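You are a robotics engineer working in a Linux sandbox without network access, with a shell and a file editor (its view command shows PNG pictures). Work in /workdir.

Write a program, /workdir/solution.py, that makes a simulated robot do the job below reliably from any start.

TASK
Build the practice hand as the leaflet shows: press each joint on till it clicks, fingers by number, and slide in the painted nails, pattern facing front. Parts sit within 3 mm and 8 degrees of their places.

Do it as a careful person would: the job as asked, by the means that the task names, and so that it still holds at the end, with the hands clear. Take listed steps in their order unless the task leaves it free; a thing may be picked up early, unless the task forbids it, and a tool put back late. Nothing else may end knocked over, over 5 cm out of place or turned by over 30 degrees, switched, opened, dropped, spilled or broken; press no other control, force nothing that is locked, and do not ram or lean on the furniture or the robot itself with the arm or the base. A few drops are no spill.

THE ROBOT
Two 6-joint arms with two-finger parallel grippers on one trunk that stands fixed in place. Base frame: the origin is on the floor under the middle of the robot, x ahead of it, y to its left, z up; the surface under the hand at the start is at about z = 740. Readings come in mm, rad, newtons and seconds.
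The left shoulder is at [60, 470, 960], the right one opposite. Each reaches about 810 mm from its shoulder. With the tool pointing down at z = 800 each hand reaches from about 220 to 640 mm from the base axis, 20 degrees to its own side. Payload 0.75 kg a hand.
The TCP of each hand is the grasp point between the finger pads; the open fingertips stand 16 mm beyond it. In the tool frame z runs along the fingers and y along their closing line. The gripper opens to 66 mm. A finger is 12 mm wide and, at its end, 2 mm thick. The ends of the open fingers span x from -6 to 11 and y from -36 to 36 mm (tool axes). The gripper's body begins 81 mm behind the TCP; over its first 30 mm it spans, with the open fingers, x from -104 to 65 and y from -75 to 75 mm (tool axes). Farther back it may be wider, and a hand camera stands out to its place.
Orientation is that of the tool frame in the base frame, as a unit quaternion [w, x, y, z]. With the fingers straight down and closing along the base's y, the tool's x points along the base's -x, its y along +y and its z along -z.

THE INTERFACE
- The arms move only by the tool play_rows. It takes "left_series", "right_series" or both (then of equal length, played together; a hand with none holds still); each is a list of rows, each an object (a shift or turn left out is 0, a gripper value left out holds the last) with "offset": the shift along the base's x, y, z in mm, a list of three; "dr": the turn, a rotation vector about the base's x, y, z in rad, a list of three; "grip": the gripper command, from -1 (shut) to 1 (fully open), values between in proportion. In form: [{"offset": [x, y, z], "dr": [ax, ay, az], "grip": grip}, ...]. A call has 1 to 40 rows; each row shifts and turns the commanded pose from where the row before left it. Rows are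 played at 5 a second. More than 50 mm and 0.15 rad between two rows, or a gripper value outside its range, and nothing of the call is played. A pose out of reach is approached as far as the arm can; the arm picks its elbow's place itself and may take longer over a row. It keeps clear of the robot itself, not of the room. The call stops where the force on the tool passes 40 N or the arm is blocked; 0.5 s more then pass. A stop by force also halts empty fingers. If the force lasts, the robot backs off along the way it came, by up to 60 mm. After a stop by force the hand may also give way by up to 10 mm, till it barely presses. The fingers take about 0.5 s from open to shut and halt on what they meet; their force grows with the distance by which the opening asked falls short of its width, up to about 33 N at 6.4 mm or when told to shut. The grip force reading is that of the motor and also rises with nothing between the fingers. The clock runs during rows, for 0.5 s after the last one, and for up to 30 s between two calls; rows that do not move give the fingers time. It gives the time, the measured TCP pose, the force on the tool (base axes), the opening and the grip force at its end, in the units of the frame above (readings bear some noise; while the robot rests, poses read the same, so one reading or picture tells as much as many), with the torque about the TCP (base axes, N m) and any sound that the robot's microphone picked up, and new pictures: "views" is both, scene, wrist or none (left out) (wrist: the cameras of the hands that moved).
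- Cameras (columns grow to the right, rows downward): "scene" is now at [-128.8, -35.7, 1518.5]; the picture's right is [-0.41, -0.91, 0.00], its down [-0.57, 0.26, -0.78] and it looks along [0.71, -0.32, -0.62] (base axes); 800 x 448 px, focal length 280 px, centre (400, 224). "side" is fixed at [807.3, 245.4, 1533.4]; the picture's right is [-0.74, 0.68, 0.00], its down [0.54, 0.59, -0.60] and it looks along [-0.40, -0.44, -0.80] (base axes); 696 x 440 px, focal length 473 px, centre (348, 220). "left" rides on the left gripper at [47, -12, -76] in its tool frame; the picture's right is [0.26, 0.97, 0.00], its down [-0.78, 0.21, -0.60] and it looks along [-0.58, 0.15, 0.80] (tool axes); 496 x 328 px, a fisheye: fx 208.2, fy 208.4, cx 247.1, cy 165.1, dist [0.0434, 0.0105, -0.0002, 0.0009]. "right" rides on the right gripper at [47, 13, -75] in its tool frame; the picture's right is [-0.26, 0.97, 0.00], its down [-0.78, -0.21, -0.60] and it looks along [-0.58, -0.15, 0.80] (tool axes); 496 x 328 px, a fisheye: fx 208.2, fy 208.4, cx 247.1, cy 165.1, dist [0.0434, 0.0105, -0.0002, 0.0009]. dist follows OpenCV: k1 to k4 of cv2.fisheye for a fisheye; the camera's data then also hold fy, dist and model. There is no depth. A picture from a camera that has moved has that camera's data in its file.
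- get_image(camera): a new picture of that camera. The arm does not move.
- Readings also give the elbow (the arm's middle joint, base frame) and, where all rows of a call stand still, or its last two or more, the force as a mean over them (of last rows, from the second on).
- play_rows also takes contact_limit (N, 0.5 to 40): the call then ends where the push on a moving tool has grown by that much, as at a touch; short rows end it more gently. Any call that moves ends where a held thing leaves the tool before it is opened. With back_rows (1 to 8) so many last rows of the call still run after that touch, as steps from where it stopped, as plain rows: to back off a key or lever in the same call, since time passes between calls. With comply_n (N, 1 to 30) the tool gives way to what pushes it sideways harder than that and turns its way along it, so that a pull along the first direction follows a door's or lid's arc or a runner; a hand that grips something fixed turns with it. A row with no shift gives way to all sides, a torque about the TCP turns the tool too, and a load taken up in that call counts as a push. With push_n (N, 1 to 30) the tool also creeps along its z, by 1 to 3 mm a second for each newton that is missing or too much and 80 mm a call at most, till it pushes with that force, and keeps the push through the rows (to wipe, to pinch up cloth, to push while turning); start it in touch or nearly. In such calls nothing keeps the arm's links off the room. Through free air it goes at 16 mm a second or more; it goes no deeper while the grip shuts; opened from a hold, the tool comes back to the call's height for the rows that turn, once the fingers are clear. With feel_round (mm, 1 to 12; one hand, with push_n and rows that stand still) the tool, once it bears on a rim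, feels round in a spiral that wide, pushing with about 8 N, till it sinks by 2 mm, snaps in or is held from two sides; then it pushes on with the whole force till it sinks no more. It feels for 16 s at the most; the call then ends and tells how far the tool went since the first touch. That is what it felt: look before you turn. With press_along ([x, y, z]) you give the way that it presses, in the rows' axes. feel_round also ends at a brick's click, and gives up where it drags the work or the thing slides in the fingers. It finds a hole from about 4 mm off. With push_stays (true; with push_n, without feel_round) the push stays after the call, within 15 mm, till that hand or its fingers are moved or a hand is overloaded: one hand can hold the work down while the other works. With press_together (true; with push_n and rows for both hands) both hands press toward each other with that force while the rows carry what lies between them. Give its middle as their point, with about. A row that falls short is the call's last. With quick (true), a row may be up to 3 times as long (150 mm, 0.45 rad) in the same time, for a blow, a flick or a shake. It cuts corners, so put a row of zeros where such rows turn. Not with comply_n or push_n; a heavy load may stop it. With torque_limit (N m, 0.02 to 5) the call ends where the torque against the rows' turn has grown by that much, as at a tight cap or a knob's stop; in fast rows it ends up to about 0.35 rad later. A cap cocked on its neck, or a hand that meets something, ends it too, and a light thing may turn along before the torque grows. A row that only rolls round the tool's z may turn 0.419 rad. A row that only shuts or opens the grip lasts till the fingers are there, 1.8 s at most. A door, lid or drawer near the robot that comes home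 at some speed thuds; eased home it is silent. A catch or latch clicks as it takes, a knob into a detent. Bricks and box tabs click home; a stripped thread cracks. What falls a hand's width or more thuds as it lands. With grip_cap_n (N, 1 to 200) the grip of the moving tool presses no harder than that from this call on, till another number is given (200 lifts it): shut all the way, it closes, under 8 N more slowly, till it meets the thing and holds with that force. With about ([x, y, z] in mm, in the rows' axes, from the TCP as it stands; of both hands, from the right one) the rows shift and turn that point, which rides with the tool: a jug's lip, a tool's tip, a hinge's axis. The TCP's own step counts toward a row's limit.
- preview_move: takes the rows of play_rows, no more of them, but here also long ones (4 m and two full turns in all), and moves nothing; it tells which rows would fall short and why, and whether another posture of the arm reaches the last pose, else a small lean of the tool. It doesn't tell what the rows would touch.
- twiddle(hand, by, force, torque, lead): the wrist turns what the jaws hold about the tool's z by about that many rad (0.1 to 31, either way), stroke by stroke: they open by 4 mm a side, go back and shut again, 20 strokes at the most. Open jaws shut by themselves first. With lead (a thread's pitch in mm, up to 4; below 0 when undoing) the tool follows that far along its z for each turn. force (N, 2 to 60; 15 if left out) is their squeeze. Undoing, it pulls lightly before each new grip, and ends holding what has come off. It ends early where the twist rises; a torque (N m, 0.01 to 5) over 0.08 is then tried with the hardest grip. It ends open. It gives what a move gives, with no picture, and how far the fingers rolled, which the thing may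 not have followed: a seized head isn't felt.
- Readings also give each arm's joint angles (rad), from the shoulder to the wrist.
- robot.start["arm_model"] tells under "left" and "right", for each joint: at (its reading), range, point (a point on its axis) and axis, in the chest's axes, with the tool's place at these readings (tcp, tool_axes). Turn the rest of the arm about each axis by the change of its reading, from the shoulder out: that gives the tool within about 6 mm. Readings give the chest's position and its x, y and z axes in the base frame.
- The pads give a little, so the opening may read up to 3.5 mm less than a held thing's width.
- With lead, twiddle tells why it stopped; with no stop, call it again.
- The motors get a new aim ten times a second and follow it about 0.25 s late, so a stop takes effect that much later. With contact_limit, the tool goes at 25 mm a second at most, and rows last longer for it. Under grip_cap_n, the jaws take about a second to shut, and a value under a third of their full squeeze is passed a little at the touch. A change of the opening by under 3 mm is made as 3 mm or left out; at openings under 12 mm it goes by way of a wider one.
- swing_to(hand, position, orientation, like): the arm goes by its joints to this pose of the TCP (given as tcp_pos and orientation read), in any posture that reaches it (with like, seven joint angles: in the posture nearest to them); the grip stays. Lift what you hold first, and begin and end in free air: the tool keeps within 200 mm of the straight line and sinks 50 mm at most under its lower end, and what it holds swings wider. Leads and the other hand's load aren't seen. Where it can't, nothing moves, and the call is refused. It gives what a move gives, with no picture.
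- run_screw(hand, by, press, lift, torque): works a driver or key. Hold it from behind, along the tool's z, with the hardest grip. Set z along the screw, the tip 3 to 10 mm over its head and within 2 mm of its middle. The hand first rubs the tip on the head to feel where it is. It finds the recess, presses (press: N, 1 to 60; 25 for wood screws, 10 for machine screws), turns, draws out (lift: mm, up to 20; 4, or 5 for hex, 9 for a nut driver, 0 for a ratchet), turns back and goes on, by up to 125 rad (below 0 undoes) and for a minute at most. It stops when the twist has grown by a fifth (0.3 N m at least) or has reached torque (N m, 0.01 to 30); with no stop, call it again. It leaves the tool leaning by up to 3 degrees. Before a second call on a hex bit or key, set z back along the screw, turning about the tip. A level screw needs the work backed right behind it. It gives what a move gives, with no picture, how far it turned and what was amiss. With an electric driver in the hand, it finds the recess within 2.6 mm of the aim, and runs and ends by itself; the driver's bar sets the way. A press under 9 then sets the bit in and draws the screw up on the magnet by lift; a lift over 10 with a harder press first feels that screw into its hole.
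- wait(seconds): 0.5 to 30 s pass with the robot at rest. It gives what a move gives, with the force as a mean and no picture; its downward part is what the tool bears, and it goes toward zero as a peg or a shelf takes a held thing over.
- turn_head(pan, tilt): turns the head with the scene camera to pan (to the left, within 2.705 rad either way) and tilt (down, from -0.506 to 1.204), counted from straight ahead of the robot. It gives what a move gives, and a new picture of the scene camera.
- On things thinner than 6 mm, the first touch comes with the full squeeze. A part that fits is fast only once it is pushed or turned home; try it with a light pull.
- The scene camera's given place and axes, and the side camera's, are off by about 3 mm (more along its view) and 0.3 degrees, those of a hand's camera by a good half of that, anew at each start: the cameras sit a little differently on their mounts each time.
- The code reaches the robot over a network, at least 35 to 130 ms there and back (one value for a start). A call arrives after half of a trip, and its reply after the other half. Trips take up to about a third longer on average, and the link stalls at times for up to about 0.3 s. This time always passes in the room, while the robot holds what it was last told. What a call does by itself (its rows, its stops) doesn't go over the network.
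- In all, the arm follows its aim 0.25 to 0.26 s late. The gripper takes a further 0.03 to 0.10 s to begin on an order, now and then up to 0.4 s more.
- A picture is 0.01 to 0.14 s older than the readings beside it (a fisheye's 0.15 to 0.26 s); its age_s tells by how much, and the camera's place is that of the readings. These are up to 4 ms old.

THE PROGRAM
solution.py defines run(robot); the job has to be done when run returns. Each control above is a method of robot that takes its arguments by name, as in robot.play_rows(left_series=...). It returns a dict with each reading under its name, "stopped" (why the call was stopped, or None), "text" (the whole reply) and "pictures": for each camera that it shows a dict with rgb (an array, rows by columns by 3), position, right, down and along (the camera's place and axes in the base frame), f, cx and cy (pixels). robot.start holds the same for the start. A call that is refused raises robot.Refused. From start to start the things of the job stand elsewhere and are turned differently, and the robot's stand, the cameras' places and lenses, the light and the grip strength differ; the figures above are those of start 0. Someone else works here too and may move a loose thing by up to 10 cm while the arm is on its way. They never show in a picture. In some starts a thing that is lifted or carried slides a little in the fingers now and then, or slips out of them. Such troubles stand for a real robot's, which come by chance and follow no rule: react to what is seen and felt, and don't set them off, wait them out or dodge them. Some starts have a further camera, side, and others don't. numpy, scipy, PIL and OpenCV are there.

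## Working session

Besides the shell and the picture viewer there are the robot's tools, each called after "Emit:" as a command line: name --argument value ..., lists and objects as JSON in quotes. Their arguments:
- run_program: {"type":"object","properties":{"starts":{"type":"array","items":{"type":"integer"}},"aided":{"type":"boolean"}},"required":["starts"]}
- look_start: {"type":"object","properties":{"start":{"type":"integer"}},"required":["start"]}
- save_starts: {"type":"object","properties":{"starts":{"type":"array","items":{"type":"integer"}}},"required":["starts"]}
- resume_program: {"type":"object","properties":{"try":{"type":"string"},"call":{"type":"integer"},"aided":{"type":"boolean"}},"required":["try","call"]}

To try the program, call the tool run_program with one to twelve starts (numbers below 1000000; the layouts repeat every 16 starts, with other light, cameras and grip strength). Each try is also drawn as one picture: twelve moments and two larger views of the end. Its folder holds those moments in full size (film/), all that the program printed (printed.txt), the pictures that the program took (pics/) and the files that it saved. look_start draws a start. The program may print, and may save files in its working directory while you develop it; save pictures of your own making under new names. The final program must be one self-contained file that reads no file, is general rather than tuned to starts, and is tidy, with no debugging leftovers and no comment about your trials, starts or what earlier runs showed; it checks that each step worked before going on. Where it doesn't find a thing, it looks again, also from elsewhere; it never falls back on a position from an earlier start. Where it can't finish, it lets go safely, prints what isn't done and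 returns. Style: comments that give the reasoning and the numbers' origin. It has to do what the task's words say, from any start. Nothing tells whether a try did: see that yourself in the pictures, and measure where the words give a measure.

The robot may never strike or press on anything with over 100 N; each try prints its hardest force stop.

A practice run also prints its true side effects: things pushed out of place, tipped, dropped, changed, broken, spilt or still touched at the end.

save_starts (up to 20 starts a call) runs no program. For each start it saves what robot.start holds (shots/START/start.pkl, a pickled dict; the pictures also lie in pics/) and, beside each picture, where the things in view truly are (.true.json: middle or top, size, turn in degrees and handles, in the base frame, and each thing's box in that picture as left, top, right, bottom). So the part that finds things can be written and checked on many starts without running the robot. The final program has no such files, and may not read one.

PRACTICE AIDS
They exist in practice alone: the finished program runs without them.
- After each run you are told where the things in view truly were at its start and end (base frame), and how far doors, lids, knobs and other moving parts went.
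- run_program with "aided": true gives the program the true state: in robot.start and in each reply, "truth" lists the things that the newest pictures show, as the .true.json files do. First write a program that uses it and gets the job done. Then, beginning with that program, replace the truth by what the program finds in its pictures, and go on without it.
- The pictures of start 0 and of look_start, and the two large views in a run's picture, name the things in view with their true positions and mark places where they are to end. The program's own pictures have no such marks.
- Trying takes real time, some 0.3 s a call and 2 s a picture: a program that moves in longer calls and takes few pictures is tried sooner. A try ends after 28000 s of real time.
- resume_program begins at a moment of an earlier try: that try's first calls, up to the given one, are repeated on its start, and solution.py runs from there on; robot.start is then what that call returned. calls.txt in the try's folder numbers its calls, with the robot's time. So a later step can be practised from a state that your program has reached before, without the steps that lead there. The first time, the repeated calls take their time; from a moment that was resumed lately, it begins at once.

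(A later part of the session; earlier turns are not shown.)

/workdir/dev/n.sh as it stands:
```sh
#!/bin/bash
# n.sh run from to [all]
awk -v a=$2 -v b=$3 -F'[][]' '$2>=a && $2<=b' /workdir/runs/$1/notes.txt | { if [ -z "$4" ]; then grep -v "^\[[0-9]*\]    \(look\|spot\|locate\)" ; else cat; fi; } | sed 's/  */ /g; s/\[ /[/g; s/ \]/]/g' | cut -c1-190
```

Emit:
run_program --starts '[46,47,74,48,55,61]' --aided true

```text
start 46: the program ran to its end; ended at 2273 s after 1150 calls; force stops 0; side effects: none; picture: runs/061_start46/film.png
truly, at the start (base frame, mm): wrist cuff middle [507.0, 111.0, 759.0], turned 70.0 degrees; painted nail middle [605.0, -238.0, 769.0], turned -90.0 degrees; painted nail middle [605.0, -198.0, 769.0], turned -90.0 degrees; painted nail middle [605.0, -158.0, 769.0], turned -90.0 degrees; practice palm middle [588.0, 138.0, 795.0], turned -90.0 degrees; practice thumb middle [394.0, -260.0, 748.0], turned 102.0 degrees; practice fingertip middle [541.0, -135.0, 757.0], turned -149.0 degrees; practice finger middle [486.0, -137.0, 756.0], turned -161.0 degrees; practice fingertip middle [580.0, -129.0, 757.0], turned 111.0 degrees; practice finger middle [475.0, -318.0, 779.0], turned -90.0 degrees; practice fingertip middle [577.0, -201.0, 757.0], turned 21.0 degrees; practice finger middle [481.0, -183.0, 756.0], turned -112.0 degrees; practice fingertip middle [667.0, -162.0, 749.0], turned -174.0 degrees; practice finger middle [475.0, -238.0, 770.0], turned -90.0 degrees; practice fingertip middle [554.0, -341.0, 757.0], turned 44.0 degrees; practice stand middle [543.0, -48.0, 778.0], turned -90.0 degrees
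truly, at the end (base frame, mm): wrist cuff middle [540.0, -47.0, 777.0], turned -89.0 degrees; painted nail middle [535.0, 27.0, 902.0], turned -89.0 degrees; painted nail middle [535.0, -9.0, 951.0], turned -91.0 degrees; painted nail middle [536.0, -34.0, 960.0], turned -91.0 degrees; painted nail middle [537.0, -60.0, 955.0], turned -92.0 degrees; painted nail middle [537.0, -85.0, 942.0], turned -90.0 degrees; practice palm middle [540.0, -31.0, 835.0], turned -89.0 degrees; practice thumb middle [539.0, 26.0, 859.0], turned -89.0 degrees; practice fingertip middle [539.0, 26.0, 887.0], turned -90.0 degrees; practice finger middle [540.0, -9.0, 900.0], turned -90.0 degrees; practice fingertip middle [539.0, -9.0, 936.0], turned -91.0 degrees; practice finger middle [540.0, -34.0, 904.0], turned -90.0 degrees; practice fingertip middle [540.0, -34.0, 945.0], turned -91.0 degrees; practice finger middle [541.0, -60.0, 902.0], turned -90.0 degrees; practice fingertip middle [540.0, -60.0, 940.0], turned -92.0 degrees; practice finger middle [541.0, -85.0, 895.0], turned -91.0 degrees
The hand is built.
calls 1150 real 3216 s cpu 171

start 47: the program ran to its end; ended at 2473 s after 1259 calls; force stops 0; side effects: none; picture: runs/061_start47/film.png
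truly, at the start (base frame, mm): wrist cuff middle [487.0, 151.0, 759.0], turned 82.0 degrees; painted nail middle [605.0, -238.0, 769.0], turned -90.0 degrees; painted nail middle [605.0, -318.0, 769.0], turned -90.0 degrees; painted nail middle [605.0, -198.0, 769.0], turned -90.0 degrees; painted nail middle [605.0, -158.0, 769.0], turned -90.0 degrees; painted nail middle [605.0, -278.0, 769.0], turned -90.0 degrees; practice palm middle [588.0, 138.0, 795.0], turned -90.0 degrees; practice thumb middle [420.0, -284.0, 748.0], turned 26.0 degrees; practice fingertip middle [512.0, -200.0, 757.0], turned 18.0 degrees; practice finger middle [461.0, -145.0, 756.0], turned -90.0 degrees; practice fingertip middle [546.0, -218.0, 757.0], turned -123.0 degrees; practice finger middle [475.0, -318.0, 779.0], turned -90.0 degrees; practice fingertip middle [462.0, -103.0, 757.0], turned -78.0 degrees; practice finger middle [475.0, -198.0, 776.0], turned -90.0 degrees; practice fingertip middle [727.0, -334.0, 749.0], turned 45.0 degrees; practice finger middle [475.0, -238.0, 770.0], turned -90.0 degrees
truly, at the end (base frame, mm): wrist cuff middle [545.0, -48.0, 777.0], turned -88.0 degrees; painted nail middle [539.0, 25.0, 901.0], turned -92.0 degrees; painted nail middle [540.0, -11.0, 951.0], turned -87.0 degrees; painted nail middle [540.0, -36.0, 960.0], turned -89.0 degrees; painted nail middle [542.0, -61.0, 955.0], turned -88.0 degrees; painted nail middle [541.0, -87.0, 942.0], turned -89.0 degrees; practice palm middle [545.0, -32.0, 835.0], turned -89.0 degrees; practice thumb middle [543.0, 25.0, 859.0], turned -87.0 degrees; practice fingertip middle [543.0, 25.0, 887.0], turned -92.0 degrees; practice finger middle [544.0, -10.0, 900.0], turned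 -89.0 degrees; practice fingertip middle [544.0, -10.0, 936.0], turned -89.0 degrees; practice finger middle [545.0, -35.0, 904.0], turned -89.0 degrees; practice fingertip middle [545.0, -35.0, 945.0], turned -89.0 degrees; practice finger middle [545.0, -61.0, 902.0], turned -89.0 degrees; practice fingertip middle [545.0, -61.0, 940.0], turned -89.0 degrees; practice finger middle [546.0, -86.0, 895.0], turned -90.0 degrees
Trouble: the tip is not where it was
Trouble: the tip was in the jaws the wrong way
The hand is built.
calls 1259 real 3453 s cpu 180

start 74: the program ran to its end; ended at 2541 s after 1283 calls; force stops 0; side effects: none; picture: runs/061_start74/film.png
truly, at the start (base frame, mm): wrist cuff middle [482.0, 153.0, 759.0], turned -77.0 degrees; painted nail middle [605.0, -238.0, 769.0], turned -90.0 degrees; painted nail middle [605.0, -318.0, 769.0], turned -90.0 degrees; painted nail middle [605.0, -198.0, 769.0], turned -90.0 degrees; painted nail middle [605.0, -158.0, 769.0], turned -90.0 degrees; painted nail middle [605.0, -278.0, 769.0], turned -90.0 degrees; practice palm middle [588.0, 138.0, 795.0], turned -90.0 degrees; practice thumb middle [447.0, -274.0, 756.0], turned -79.0 degrees; practice fingertip middle [524.0, 87.0, 757.0], turned 36.0 degrees; practice finger middle [490.0, -145.0, 756.0], turned -10.0 degrees; practice fingertip middle [574.0, -212.0, 757.0], turned -170.0 degrees; practice finger middle [475.0, -318.0, 779.0], turned -90.0 degrees; practice fingertip middle [521.0, -240.0, 757.0], turned -179.0 degrees; practice finger middle [475.0, -198.0, 776.0], turned -90.0 degrees; practice fingertip middle [704.0, -343.0, 749.0], turned 162.0 degrees; practice finger middle [475.0, -238.0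, 770.0], turned -90.0 degrees
truly, at the end (base frame, mm): wrist cuff middle [544.0, -47.0, 777.0], turned -92.0 degrees; painted nail middle [543.0, 27.0, 902.0], turned -90.0 degrees; painted nail middle [542.0, -9.0, 951.0], turned -96.0 degrees; painted nail middle [541.0, -34.0, 960.0], turned -92.0 degrees; painted nail middle [540.0, -59.0, 954.0], turned -94.0 degrees; painted nail middle [538.0, -84.0, 942.0], turned -96.0 degrees; practice palm middle [545.0, -31.0, 835.0], turned -92.0 degrees; practice thumb middle [547.0, 26.0, 859.0], turned -89.0 degrees; practice fingertip middle [547.0, 26.0, 887.0], turned -91.0 degrees; practice finger middle [546.0, -9.0, 900.0], turned -93.0 degrees; practice fingertip middle [546.0, -9.0, 936.0], turned -92.0 degrees; practice finger middle [545.0, -34.0, 904.0], turned -94.0 degrees; practice fingertip middle [545.0, -34.0, 945.0], turned -93.0 degrees; practice finger middle [544.0, -60.0, 902.0], turned -93.0 degrees; practice fingertip middle [544.0, -60.0, 939.0], turned -95.0 degrees; practice finger middle [543.0, -85.0, 895.0], turned -94.0 degrees
Trouble: the right hand was stopped: out of reach
The hand is built.
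calls 1283 real 3548 s cpu 183

start 48: the program ran to its end; ended at 2241 s after 1121 calls; force stops 0; side effects: none; picture: runs/061_start48/film.png
truly, at the start (base frame, mm): wrist cuff middle [501.0, 26.0, 759.0], turned 29.0 degrees; painted nail middle [605.0, -288.0, 769.0], turned -90.0 degrees; painted nail middle [605.0, -368.0, 769.0], turned -90.0 degrees; painted nail middle [605.0, -248.0, 769.0], turned -90.0 degrees; painted nail middle [605.0, -208.0, 769.0], turned -90.0 degrees; painted nail middle [605.0, -328.0, 769.0], turned -90.0 degrees; practice palm middle [588.0, 88.0, 795.0], turned -90.0 degrees; practice thumb middle [471.0, -427.0, 748.0], turned 135.0 degrees; practice fingertip middle [525.0, -183.0, 757.0], turned 160.0 degrees; practice finger middle [475.0, -208.0, 774.0], turned -90.0 degrees; practice fingertip middle [525.0, -239.0, 757.0], turned -41.0 degrees; practice finger middle [475.0, -368.0, 779.0], turned -90.0 degrees; practice fingertip middle [538.0, -288.0, 766.0], turned -90.0 degrees; practice finger middle [475.0, -248.0, 776.0], turned -90.0 degrees; practice fingertip middle [548.0, -344.0, 757.0], turned -176.0 degrees; practice finger middle [475.0, -288.0, 770.0], turned -90.0 degrees
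truly, at the end (base frame, mm): wrist cuff middle [541.0, -97.0, 777.0], turned -90.0 degrees; painted nail middle [539.0, -24.0, 902.0], turned -93.0 degrees; painted nail middle [539.0, -60.0, 951.0], turned -92.0 degrees; painted nail middle [536.0, -85.0, 960.0], turned -94.0 degrees; painted nail middle [537.0, -110.0, 955.0], turned -92.0 degrees; painted nail middle [536.0, -136.0, 942.0], turned -91.0 degrees; practice palm middle [541.0, -82.0, 835.0], turned -91.0 degrees; practice thumb middle [543.0, -24.0, 859.0], turned -90.0 degrees; practice fingertip middle [543.0, -24.0, 887.0], turned -95.0 degrees; practice finger middle [542.0, -59.0, 900.0], turned -91.0 degrees; practice fingertip middle [542.0, -59.0, 936.0], turned -93.0 degrees; practice finger middle [541.0, -85.0, 904.0], turned -93.0 degrees; practice fingertip middle [541.0, -85.0, 945.0], turned -91.0 degrees; practice finger middle [541.0, -110.0, 902.0], turned -93.0 degrees; practice fingertip middle [541.0, -110.0, 940.0], turned -92.0 degrees; practice finger middle [540.0, -136.0, 895.0], turned -93.0 degrees
Trouble: the tip is not where it was
The hand is built.
calls 1121 real 3279 s cpu 155

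start 55: the program ran to its end; ended at 2335 s after 1170 calls; force stops 0; side effects: none; picture: runs/061_start55/film.png
truly, at the start (base frame, mm): wrist cuff middle [462.0, 126.0, 759.0], turned 112.0 degrees; painted nail middle [605.0, -238.0, 769.0], turned -90.0 degrees; painted nail middle [605.0, -318.0, 769.0], turned -90.0 degrees; painted nail middle [605.0, -198.0, 769.0], turned -90.0 degrees; painted nail middle [605.0, -158.0, 769.0], turned -90.0 degrees; painted nail middle [605.0, -278.0, 769.0], turned -90.0 degrees; practice palm middle [588.0, 138.0, 795.0], turned -90.0 degrees; practice thumb middle [423.0, -317.0, 751.0], turned -132.0 degrees; practice fingertip middle [638.0, -193.0, 757.0], turned 164.0 degrees; practice finger middle [475.0, -158.0, 774.0], turned -90.0 degrees; practice fingertip middle [518.0, -237.0, 757.0], turned 42.0 degrees; practice finger middle [475.0, -318.0, 779.0], turned -90.0 degrees; practice fingertip middle [458.0, -105.0, 757.0], turned -144.0 degrees; practice finger middle [475.0, -198.0, 776.0], turned -90.0 degrees; practice fingertip middle [575.0, -327.0, 757.0], turned -40.0 degrees; practice finger middle [475.0, -238.0, 770.0], turned -90.0 degrees
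truly, at the end (base frame, mm): wrist cuff middle [547.0, -49.0, 777.0], turned -88.0 degrees; painted nail middle [541.0, 24.0, 902.0], turned -90.0 degrees; painted nail middle [542.0, -11.0, 951.0], turned -87.0 degrees; painted nail middle [543.0, -37.0, 960.0], turned -88.0 degrees; painted nail middle [544.0, -62.0, 955.0], turned -90.0 degrees; painted nail middle [545.0, -87.0, 942.0], turned -88.0 degrees; practice palm middle [547.0, -33.0, 835.0], turned -88.0 degrees; practice thumb middle [545.0, 24.0, 859.0], turned -88.0 degrees; practice fingertip middle [545.0, 24.0, 887.0], turned -90.0 degrees; practice finger middle [546.0, -11.0, 900.0], turned -88.0 degrees; practice fingertip middle [546.0, -11.0, 936.0], turned -88.0 degrees; practice finger middle [547.0, -36.0, 904.0], turned -88.0 degrees; practice fingertip middle [547.0, -36.0, 945.0], turned -88.0 degrees; practice finger middle [548.0, -62.0, 902.0], turned -89.0 degrees; practice fingertip middle [548.0, -62.0, 940.0], turned -90.0 degrees; practice finger middle [549.0, -87.0, 895.0], turned -88.0 degrees
The hand is built.
calls 1170 real 3350 s cpu 157

start 61: the program ran to its end; ended at 2221 s after 1154 calls; force stops 0; side effects: none; picture: runs/061_start61/film.png
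truly, at the start (base frame, mm): wrist cuff middle [485.0, 53.0, 759.0], turned 8.0 degrees; painted nail middle [605.0, -238.0, 769.0], turned -90.0 degrees; painted nail middle [605.0, -318.0, 769.0], turned -90.0 degrees; painted nail middle [605.0, -198.0, 769.0], turned -90.0 degrees; painted nail middle [605.0, -158.0, 769.0], turned -90.0 degrees; painted nail middle [605.0, -278.0, 769.0], turned -90.0 degrees; practice palm middle [588.0, 138.0, 795.0], turned -90.0 degrees; practice thumb middle [375.0, -262.0, 748.0], turned -107.0 degrees; practice fingertip middle [583.0, 44.0, 757.0], turned 179.0 degrees; practice finger middle [475.0, -158.0, 774.0], turned -90.0 degrees; practice fingertip middle [538.0, -198.0, 766.0], turned -90.0 degrees; practice finger middle [475.0, -318.0, 779.0], turned -90.0 degrees; practice fingertip middle [578.0, -193.0, 757.0], turned -6.0 degrees; practice finger middle [475.0, -198.0, 776.0], turned -90.0 degrees; practice fingertip middle [737.0, -288.0, 749.0], turned 59.0 degrees; practice finger middle [475.0, -238.0, 770.0], turned -90.0 degrees
truly, at the end (base frame, mm): wrist cuff middle [542.0, -47.0, 777.0], turned -92.0 degrees; painted nail middle [540.0, 26.0, 902.0], turned -92.0 degrees; painted nail middle [539.0, -10.0, 951.0], turned -92.0 degrees; painted nail middle [539.0, -35.0, 960.0], turned -91.0 degrees; painted nail middle [538.0, -60.0, 955.0], turned -93.0 degrees; painted nail middle [538.0, -86.0, 942.0], turned -92.0 degrees; practice palm middle [543.0, -32.0, 835.0], turned -91.0 degrees; practice thumb middle [544.0, 25.0, 859.0], turned -91.0 degrees; practice fingertip middle [544.0, 25.0, 887.0], turned -90.0 degrees; practice finger middle [543.0, -10.0, 900.0], turned -90.0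 degrees; practice fingertip middle [543.0, -10.0, 936.0], turned -94.0 degrees; practice finger middle [543.0, -35.0, 904.0], turned -90.0 degrees; practice fingertip middle [542.0, -35.0, 945.0], turned -90.0 degrees; practice finger middle [542.0, -60.0, 902.0], turned -91.0 degrees; practice fingertip middle [542.0, -60.0, 940.0], turned -91.0 degrees; practice finger middle [542.0, -86.0, 895.0], turned -92.0 degrees
Trouble: the right hand was stopped: stopped in row 5 (right hand): the held thing left the tool; the commanded pose is now the measured one
The hand is built.
calls 1154 real 3221 s cpu 159
```

```bash
cd /workdir; awk 'NR%10==2' /tmp/mon.txt | head -14; sort -k2 -n /tmp/mon.txt | tail -2; for r in 46 47 74 48 55 61; do echo "== $r"; dev/n.sh 061_start$r 0 2000 | grep "TROUBLE\|replan\|gone\|LAG\|again\|stand?\|examine\|confirm" | grep -v "confirm nail . 1.0" | cut -c1-140; done
```

```text
== 46
[159] replan 1.1 inf [-2.6 6.8 -6.4 -79.1 -19.4 2.7]
[484] LAG 4.2 [-6.1 -4.8 6.3]
[773] replan 0.6 inf [5. 8.1 -1.2 -1.5 -30.7 -175.4]
== 47
[195] replan 0.0 inf [-0. 1. -0.2 -0.1 -0.1 55.1]
[377] gone tip [513.1 -196.9 757.]
[377] TROUBLE the tip is not where it was
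[514] again [-0. 2.5 -6.5 -8.7 2.4 4.]
[545] replan 0.0 inf [0.2 2. -0.1 0.6 -0.2 -178.5]
[623] TROUBLE the tip was in the jaws the wrong way
== 74
[97] again [-0.3 0.7 -20.7 0.4 1.8 -2.3]
[768] TROUBLE the right hand was stopped: out of reach
[895] replan 1.9 inf [6.1 -1.5 -0.3 -3.5 1.1 -4.]
[914] replan 0.0 inf [2.3 -0.7 -0.8 7.1 25.1 -1.6]
== 48
[576] TROUBLE the tip is not where it was
== 55
[96] again [0.4 0.9 -23.8 -0.1 0.3 1.8]
[173] replan 1.0 inf [-4.3 -3. -1.6 22.9 -27.7 10.2]
[175] replan 0.0 3.0 [0.4 0.6 -0.9 -1.9 -1.4 0.3]
[543] replan 1.3 6.1 [-0.8 -1.2 -0.3 3.5 -1.1 0.8]
== 61
[135] TROUBLE the right hand was stopped: stopped in row 5 (right hand): the held thing left the tool; the commanded pose is now the measure
[213] replan 0.0 inf [-4.9 9.3 -4.7 -39.9 -41.1 1.6]
[232] replan 0.1 inf [-0.4 -0.9 -0.2 0.2 -0.1 -84.6]
[236] replan 0.0 3.0 [1.4 1. -0.6 0.1 0.2 -0.8]
[636] replan 0.0 inf [-1.2 1.8 -0.4 -0.2 -0. 34.8]awk: fatal: cannot open file `/tmp/mon.txt' for reading: No such file or directory
sort: cannot read: /tmp/mon.txt: No such file or directory
```

```bash
cd /workdir; dev/n.sh 061_start47 498 522 | cut -c1-140; echo; dev/n.sh 061_start47 603 640 | cut -c1-140; echo; dev/n.sh 061_start74 735 772 | cut -c1-170; echo; dev/n.sh 061_start48 570 592 all | cut -c1-170; echo; dev/n.sh 061_start61 124 165 | cut -c1-140 | head -24
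```

```text
[498] to 5.7 [0.2 0.3 7.7] [3.1 -2.7 0.9] owed 3.4
[499] to 5.7 [0.2 0.3 7.7] [0.4 -1.2 1.5] owed 5.4
[500] to 5.7 [0.2 0.4 7.7] [5.7 -2.8 3.] owed 7.4
[501] to 5.7 [0.3 0.4 7.6] [7.6 -3.4 5.4] owed 9.3
[503] held up [0.3 0.3 7.4] [-0.3 0.3 -0. 1.3 1.7 3.]
[504] to 0.4 [0.3 0.4 7.3] [4.6 -1.6 9.9] owed 6.9
[505] to 0.3 [0.4 0.7 7.2] [1.1 1.4 12.5] owed 13.8
[506] bear 6.0 [0.4 0.5 7.4] [-7.9 6.2 5.9] [0.5 1.6 3.2]
[507] bear 12.0 [0.3 0.5 7.1] [2.4 1.2 12.3] [0.6 0.8 2.9]
[508] bear 18.0 [0.6 0.5 6.9] [2.7 1.1 18.4] [1.4 0.6 2.7]
[509] bear 24.0 [1.7 0.2 6.5] [2.1 1. 20.6] [1.5 0.5 2.5]
[510] seat [3.4 0.1 4.8] [3.3 -1.1 13.6]
[511] seat [3.6 0.2 4.7] [3.7 0.9 14.1]
[514] again [-0. 2.5 -6.5 -8.7 2.4 4.]
[516] to 0.4 [1.9 -0.5 7.5] [6.3 -6.2 1.8] owed 7.1
[517] to 0.5 [2.2 -0.1 6.6] [1.3 -2. 9.3] owed 13.3
[518] bear 12.0 [2. -0.3 5.7] [-4.1 3.4 11.8] [1.4 0.1 -0.3]
[519] bear 24.0 [1.6 -0.3 4.3] [1.8 2.3 20.5] [1.2 -0.3 -0.5]
[520] TEXT ['heard: snap'] None
[520] bear 52.0 [-5.1 -0.7 -13.4] [-4.2 9.9 36.9] [0.8 -2.3 -1.2]
[521] on tip 1 [-5. -1.2 -19. -0.7 -0.1 0.5] click

[603] put [-0.7 0.4 0.6 0.5 -0.1 0.] [-3. -3.9 4.9] at [335. -60. 757.6] az104 t43
[605] ===== tip 5 t=1231
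[605] tip [663.3 -350.4 750.5] right 6.8 az-35 t30H [2.5 4.7 1.7] makeshift
[613] reached [-1.9 -0.9 -2.1 0.4 0. 0.2] [-6.1 -2.2 1.8]
[614] gripped 18.2 [-6.4 -1.7 2.2]
[616] in hand [3.6 -0.3 -2.7 -3.9 -0.7 2.7]
[621] put [-0.9 2.3 0.7 1.4 -0.8 0.6] [0.2 0.3 0.5] at [326.1 25.3 759.] az-65 t3
[623] TROUBLE the tip was in the jaws the wrong way
[625] ===== tip 5 t=1273
[635] found tip [353.2 34.1 748.4] lying
[635] tip [725.5 -331.8 750.] right 8.8 az-15 t30H [-4.3 9. -2.] makeshift

[735] bear 6.0 [0.5 0.5 4.8] [-7.7 6.8 8.3] [1.6 1.9 1.]
[736] bear 12.0 [0.7 0.6 4.7] [-4.4 5.3 13.1] [1.6 1.5 1.2]
[737] bear 18.0 [0.9 1.1 4.] [-2.7 5.2 17.5] [1.9 1.3 1.1]
[738] TEXT ['heard: snap'] None
[738] bear 24.0 [1. 0.8 -0.3] [5.1 0.7 20.] [1.7 0.8 0.3]
[739] on tip 1 [0.5 0.2 0.1 1.5 -1.2 -1.] click
[742] ===== tip 5 t=1526
[742] tip [390. 25. 757.6] right 0.6 az89 t37 [0.2 -0. 20.1]
[749] reached [-0.5 -0. -0.3 -0.5 0.2 -0.1] [-2.7 -4.7 2.6]
[750] gripped 16.6 [-3.4 -4.2 1.7]
[752] in hand [0.5 0. -1. 0.1 0.1 0.9]
[755] watch az-59 t48 185.0
[758] miss [-2.7 -1.9 -1.8 0.1 1.3 14.8]
[761] miss [9.5 2.3 15.5 0.3 -0.8 -4.7]
[764] miss [1.2 2.1 -9. -1.8 1.2 1.]
[767] miss [6.1 6.9 12.7 1. -1. 0.6]
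[768] TEXT ['right hand out of reach, approached as far as the arm can: row 2 (row 2: the arm is stretched; short by 4.0 mm and 0.0 rad)'] None
[768] TROUBLE the right hand was stopped: out of reach
[770] ===== tip 5 t=1579

[571] put [-0. 0.7 3. -0.6 -0.3 0.4] [-2. -5.1 4.9] at [390. 25. 748.8] az8 t36s lying
[573] tip [390. 25. 748.8] left 2.6 az-119 t38H [0. 6.5 23.5]
[576] look l board 18/20 stand 25/25 [0.1 -0.7 -0.1 0.1 -0. -0.3] stand [-1.9 -1.9 -1.6]
[576] locate tip 3/44 FAILED [0.7 0. -1.3 -0.1 -0.5 -0.1] [-38, -47, -80, -60, -58, -62, -57, -53, -51, -57, -65, -72]
[576] TROUBLE the tip is not where it was
[578] ===== tip 5 t=1212
[580] look l board 45/45 stand 25/26 palm 57/80 tip 32/36 finger2 27/42 finger1 29/30 finger3 34/36 [0.1 0.4 -0.9 0.3 0. -0.1] stand [-1.1 -1.5 -1.6]
[582] look l board 137/159 stand 42/42 palm 90/119 tip 29/34 finger2 17/37 finger1 22/25 finger3 26/30 finger4 22/23 finger5 22/28 [0.4 0.2 -1.1 -0. -0.2 -0.1] stand [-0.
[584] look l board 62/64 stand 29/31 palm 9/15 [0.2 0.1 -0.1 -0.1 0. -0.1] stand [-0.1 -0.5 -1.8]
[587] look r board 57/57 stand 52/57 palm 77/93 finger2 13/19 finger3 6/6 [-0.2 0.1 0.3 -0.1 -0. -0.1] stand [-0.4 -1. -1.7]
[587] spot [388. 16.] tip 82 0.71
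[587] found tip [387.8 16.7 748.6] lying
[587] tip [531.1 -240.4 756.5] right 6.8 az18 t20 [-1. 13.4 22.6] makeshift
[589] look r board 176/206 stand 43/47 [-0.1 -0.3 0.1 -0.1 0. -0.1] stand [-1. -1.2 -1.7]
[589] locate tip 46/46 [0.1 0. 0.4 0.1 -0.4 0.5] [45, -26, -55, -39, -29, -37, 18, 25, 28, 29, 9, -39]

[124] palm [390. -60. 782.6] right 0.4 az89 t45 [0.4 -0. 73.3]
[131] reached [0.3 -0.8 0.2 1. -0.5 -0.5] [0.9 0.2 2.]
[132] gripped 28.0 [0.5 -1.1 3.6]
[134] in hand [-0.7 -0.2 0.7 -0.1 0.8 0.]
[135] TEXT ['stopped in row 5 (right hand): the held thing left the tool; the commanded pose is now the measured one'] stopped in row 5 (rig
[135] TROUBLE the right hand was stopped: stopped in row 5 (right hand): the held thing left the tool; the commanded pose is now the measure
[137] ===== palm t=322
[146] found palm [405.1 -58.9 781.7]
[146] palm [405.1 -58.9 781.7] right 0.5 az80 t52 [1. -0. 73.2]
[153] reached [-1.2 0.7 -0.1 0.3 -0.7 0.7] [-3.2 -2.8 2.2]
[154] gripped 28.0 [-3.9 -1.3 1.8]
[156] in hand [-0.1 -0.1 -0.9 0.5 0.5 0.3]
[159] watch az-29 t60 220.0
[162] miss [5.4 -2.2 6.7 0.5 -0.3 -0.7]
[165] miss [-4.2 1.6 -1. -0.1 0.2 0.7]
```

```bash
cd /workdir/runs; for d in 04[5-9]_* 05* 06*; do [ -f $d/notes.txt ] || continue; awk -v d=$d '/gripped/{g++} /=====/{j=$3" "$4} /TEXT.*left the tool/{s=s" SLIP("j",pick "g")"} /DROPPED/{s=s" forced"} /\] gone /{s=s" gone("$3",pick "g")"} END{if(g>12)print d,g,s}' $d/notes.txt; done; grep -l DROPPED */notes.txt
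```

```text
045_start23 18 
045_start24 33  SLIP(tip 4,pick 22)
050_start21 29  SLIP(tip 4,pick 23) gone(tip,pick 23) forced
050_start22 36  forced SLIP(nail 1,pick 31) forced
051_start16 25  gone(tip,pick 14)
051_start18 30 
052_start32 38  gone(tip,pick 17) SLIP(tip 5,pick 20)
052_start37 35 
053_start34 33  SLIP(tip 2,pick 21)
053_start38 35 
054_start33 29 
055_start39 40  gone(finger,pick 6) SLIP(tip 5,pick 27)
055_start51 24 
056_start49 37 
056_start67 39  gone(tip,pick 19)
057_start41 33 
057_start42 21 
058_start45 41  SLIP(tip 1,pick 22)
058_start58 25 
059_start26 44 
059_start27 35  gone(tip,pick 11)
060_start28 33  gone(tip,pick 19)
060_start30 28 
060_start31 35  gone(finger,pick 5)
060_start36 31  SLIP(tip 2,pick 17)
061_start46 37 
061_start47 36  gone(tip,pick 11)
061_start48 33 
061_start55 35 
061_start61 34  SLIP(palm t=252,pick 4)
061_start74 38 
050_start21/notes.txt
050_start22/notes.txt
```

```bash
cd /workdir; ls; ls src; wc -l src/*.py; cat dev/build.py; cat solution.py
```

```text
dev
pics
runs
shots
solution.py
src
start0
tools
v
a_math.py
b_shapes.py
c_vision.py
d_arm.py
e_clearance.py
f_parts.py
g_finding.py
h_bench.py
i_scout.py
j_hands.py
k_job.py
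   149 src/a_math.py
   229 src/b_shapes.py
   286 src/c_vision.py
   280 src/d_arm.py
   136 src/e_clearance.py
   288 src/f_parts.py
   306 src/g_finding.py
   202 src/h_bench.py
   206 src/i_scout.py
   369 src/j_hands.py
   185 src/k_job.py
  2636 total
import glob,sys
def source(): return ''.join(open(f).read() for f in sorted(glob.glob('/workdir/src/[a-z]_*.py')))
if __name__=='__main__':
    open('/workdir/dev/sol.py','w').write(source())
import sys; sys.path.insert(0,'/workdir/dev')
from rig import go
def run(robot):
    go(robot,most=10)
```

```bash
cd /workdir; cat src/k_job.py
```

```text
# ---------------------------------------------------------------- the job

class Job(Hands):
    def __init__(self, robot):
        super().__init__(robot)
        # The leaflet's steps in their order. Seats and entries are measured on the parts.
        cuff = Joint('cuff', 0, self.stand, shift(z=18), 42)
        palm = Joint('palm', 0, self.stand, shift(z=40), 20)
        fingers = {n: Joint('finger', n, palm, shift(*PALM_SEAT[n]), PEG_HEIGHT) for n in COLOUR}
        # The tips go on from the lowest to the highest, so that none is in the jaws' way.
        rising = sorted(COLOUR, key=lambda n: PALM_SEAT[n][Z] + FINGER_LENGTH[n])
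        tips = {n: Joint('tip', n, fingers[n], shift(z=FINGER_LENGTH[n]), PEG_HEIGHT) for n in rising}
        # Only the right hand reaches the rack, and the farther pockets are at the end of its reach.
        # So a nail may change hands in a nearer one, and the nearest is filled last.
        nails = [Joint('nail', n, tips[n], POCKET, 10) for n in (1, 2, 4, 3, 5)]
        self.joints = [cuff, palm, *fingers.values(), *tips.values(), *nails]
        self.undone = []
        # Where a nail can stand meanwhile, and at what cost. A pocket has 4 degrees of play, which gain a hand 14 mm of reach.
        self.stations = {Joint('nail', n, tips[n], POCKET @ turn(Z, rad(askew)), 10, False): abs(askew) / 3
                         for n in COLOUR for askew in (0, -4, 4)}
        self.stations.update({Joint('nail', 0, self.board, shift(*slot) @ turn(Z, half), 10, False): 0
                              for slot in RACK_SLOTS for half in (0, np.pi)})

    def plan(self, part, joint, due=True):
        relief = self.relief([part])
        spots = shift(*np.transpose(SPOTS), TABLE)
        spots = spots[relief.gaps(spots, UP[None], [40])[0] > 0]
        within = [np.nonzero(norm(spots[:, :3, 3] - shoulder(arm.hand), axis=1) < 690)[0] for arm in self.arms]
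        spots = spots[np.union1d(within[0][:4], within[1][:6])]    # a few in reach of each hand are enough
        ways = part.rests()[1:] if part.kind == 'nail' else part.rests()[:3 if part.round else 1]
        rests = np.reshape([spot @ turn(Z, yaw) @ way for spot in spots for yaw in rad(AROUND) for way in ways], (-1, 4, 4))
        rests = rests[relief.gaps(rests, part.cloud(8), [15])[0] > -2]
        choices = [(rest, 0) for rest in rests]
        if part.kind == 'nail':    # it is only laid down if it has been lying
            fallen = part.grasp['pinch'][0] if self.holder(part) else part.lying()
            taken = [joint.world()] + [other.world() for other in self.parts if other.kind == 'nail' and other is not part]
            choices = choices * int(fallen) + [(station.world(), toll) for station, toll in self.stations.items() if (
                station.base() and all(norm((station.world() - pose)[:3, 3]) > 12 for pose in taken))]
        return Plan(self.arms, part, joint.world(), choices, relief, due)

    def joint_for(self, part):
        """Where a part belongs; for a tip that hasn't been felt yet, the last finger."""
        joints = [joint for joint in self.joints if joint.takes(part) and not joint.part]
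        return next((joint for joint in joints if joint.number == part.made_for), joints[-1])

    def likeliest(self, joint):
        """The loose part for a joint; the tips' holders are in the order of the fingers."""
        def doubts(part):
            off = norm((apply(self.board.pose, HOLDERS[5:]) - part.middle())[:, :2], axis=1)
            number = part.made_for or (off.argmin() + 1) * (off.min() < 4)
            return (part.refused.count(joint.number), number not in (0, joint.number), number != joint.number,
                    off[joint.number - 1])

        return min(filter(joint.takes, self.loose()), key=doubts, default=None)

    def carry(self, part, joint, due=True):
        """Takes a part to its joint, by way of the table if it needs another grasp; unless it is due, only so far."""
        for _ in range(5):
            plan = self.plan(part, joint, due)
            if not self.holder(part):
                self.pick(part, plan)
            arm = self.holder(part)
            place = plan.destination(arm, part.grasp)
            if place is None:
                self.let_go(part, arm)
                raise Trouble('the %s was in the jaws the wrong way' % part.name)
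            if place is plan.seat:
                if Fitting(self, part, arm, joint).carry_out():
                    return
                return self.carry(part, self.joint_for(part), False)
            if part.kind == 'nail' and place[Z, Z] > 0.7:
                Fitting(self, part, arm, min(self.stations, key=lambda station: norm(station.world() - place))).carry_out()
            else:
                self.put_down(part, arm, place)
            if not due:
                return

    def free(self, part):
        """Moves aside the neighbour that keeps the jaws from a part, if there is one."""
        cost = tightness(self.arms, part, self.relief([part]))
        for other in sorted(self.loose(), key=lambda other: norm(other.middle() - part.middle())):
            if cost > 4 and other is not part and other.kind != 'nail' and norm(other.middle() - part.middle()) < 130:
                eased = tightness(self.arms, part, self.relief([part, other]))
                if eased + tightness(self.arms, other, self.relief([other])) < cost - 2:
                    note('blocker', other.name, cost, eased)    # DEV
                    return self.carry(other, self.joint_for(other), False)

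    def fetch_early(self):
        """Puts in front the parts that the hand would have grown over by the time they are due."""
        for part in self.loose():
            if part.round and norm((part.middle() - self.stand.world()[:3, 3])[:2]) < 170 and not part.fetched:
                earlier = self.joints[:self.joints.index(self.joint_for(part))]
                built = [apply(joint.world(), Part(joint.kind, joint.number).cloud(1.2)) for joint in earlier]
                gone = [other for other in self.loose() if any(joint.takes(other) for joint in earlier)]
                later = tightness(self.arms, part, self.relief([part] + gone, built))
                if later > 2.5 and tightness(self.arms, part, self.relief([part] + gone)) < later - 1:
                    note('early', part.name, later)    # DEV
                    self.free(part)
                    self.carry(part, self.joint_for(part), False)
                    part.fetched = True

    def advance(self, joint):
        """One try at putting on the next part."""
        held = [part for part in self.parts if self.holder(part)]
        for part in held:
            due = joint.takes(part) and part.made_for in (0, joint.number)
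            self.carry(part, joint if due else self.joint_for(part), due)
        if held:
            return
        if any(part.last_seen is not None for part in self.missing) or not any(map(joint.takes, self.loose())):
            self.search()
        if joint.kind in ('cuff', 'finger'):
            self.fetch_early()
        part = self.likeliest(joint)
        if not part:
            raise Trouble('the %s was not found' % joint.name)
        self.free(part)
        self.carry(part, joint)

    def recover(self):
        """After trouble, whatever has left the jaws is missing; a grasp that keeps giving trouble is given up."""
        for arm in self.arms:
            part = self.held(arm)
            arm.grip(0) if part else arm.play(STILL)
            if part:
                part.troubles += 1
                if not grips(arm, part, part.grasp):
                    self.lose(part)
                elif part.troubles > 4:
                    self.let_go(part, arm)

    def attempt(self, step, *arguments):
        """Takes a step; tells if it went without trouble."""
        try:
            step(*arguments)
            return True
        except (Trouble, self.robot.Refused) as trouble:
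            print('Trouble:', trouble)
            note('TROUBLE', str(trouble))    # DEV
            return False

    def build(self):
        """Puts on what isn't on yet. A nail that can't be put in doesn't hold up the others."""
        for joint in self.joints:
            for _ in range(12):
                if joint.part:
                    break
                self.checkpoint(joint)    # DEV
                if not self.attempt(self.advance, joint):
                    self.attempt(self.recover)
            if not joint.part and joint.kind != 'nail':
                raise Trouble('the %s could not be put on' % joint.name)

    def inspect(self):
        """Looks the hand over from the front with both cameras; returns the joints that aren't as they should be."""
        sights = self.face()
        for sight in sights:
            sight.bodies = sight.fixtures + self.parts
        return [joint for joint in self.joints if not joint.part or not self.confirm(joint, sights)]

    def work(self):
        self.survey()
        for _ in range(3):
            self.build()
            self.undone = self.inspect()
            if all(joint.part for joint in self.joints):
                break

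    def finish(self):
        """Lets go of whatever is still held, and takes the hands out of the way."""
        for arm in self.arms:
            if self.held(arm):
                self.attempt(self.let_go, self.held(arm), arm)
        for arm in self.arms:
            any(self.attempt(self.park, arm) for _ in range(3))
        undone = [joint.name for joint in self.joints if not joint.part or joint in self.undone]
        print('Not done: ' + ', '.join(undone) if undone else 'The hand is built.')


def run(robot):
    job = Job(robot)
    job.attempt(job.work)
    job.finish()
```

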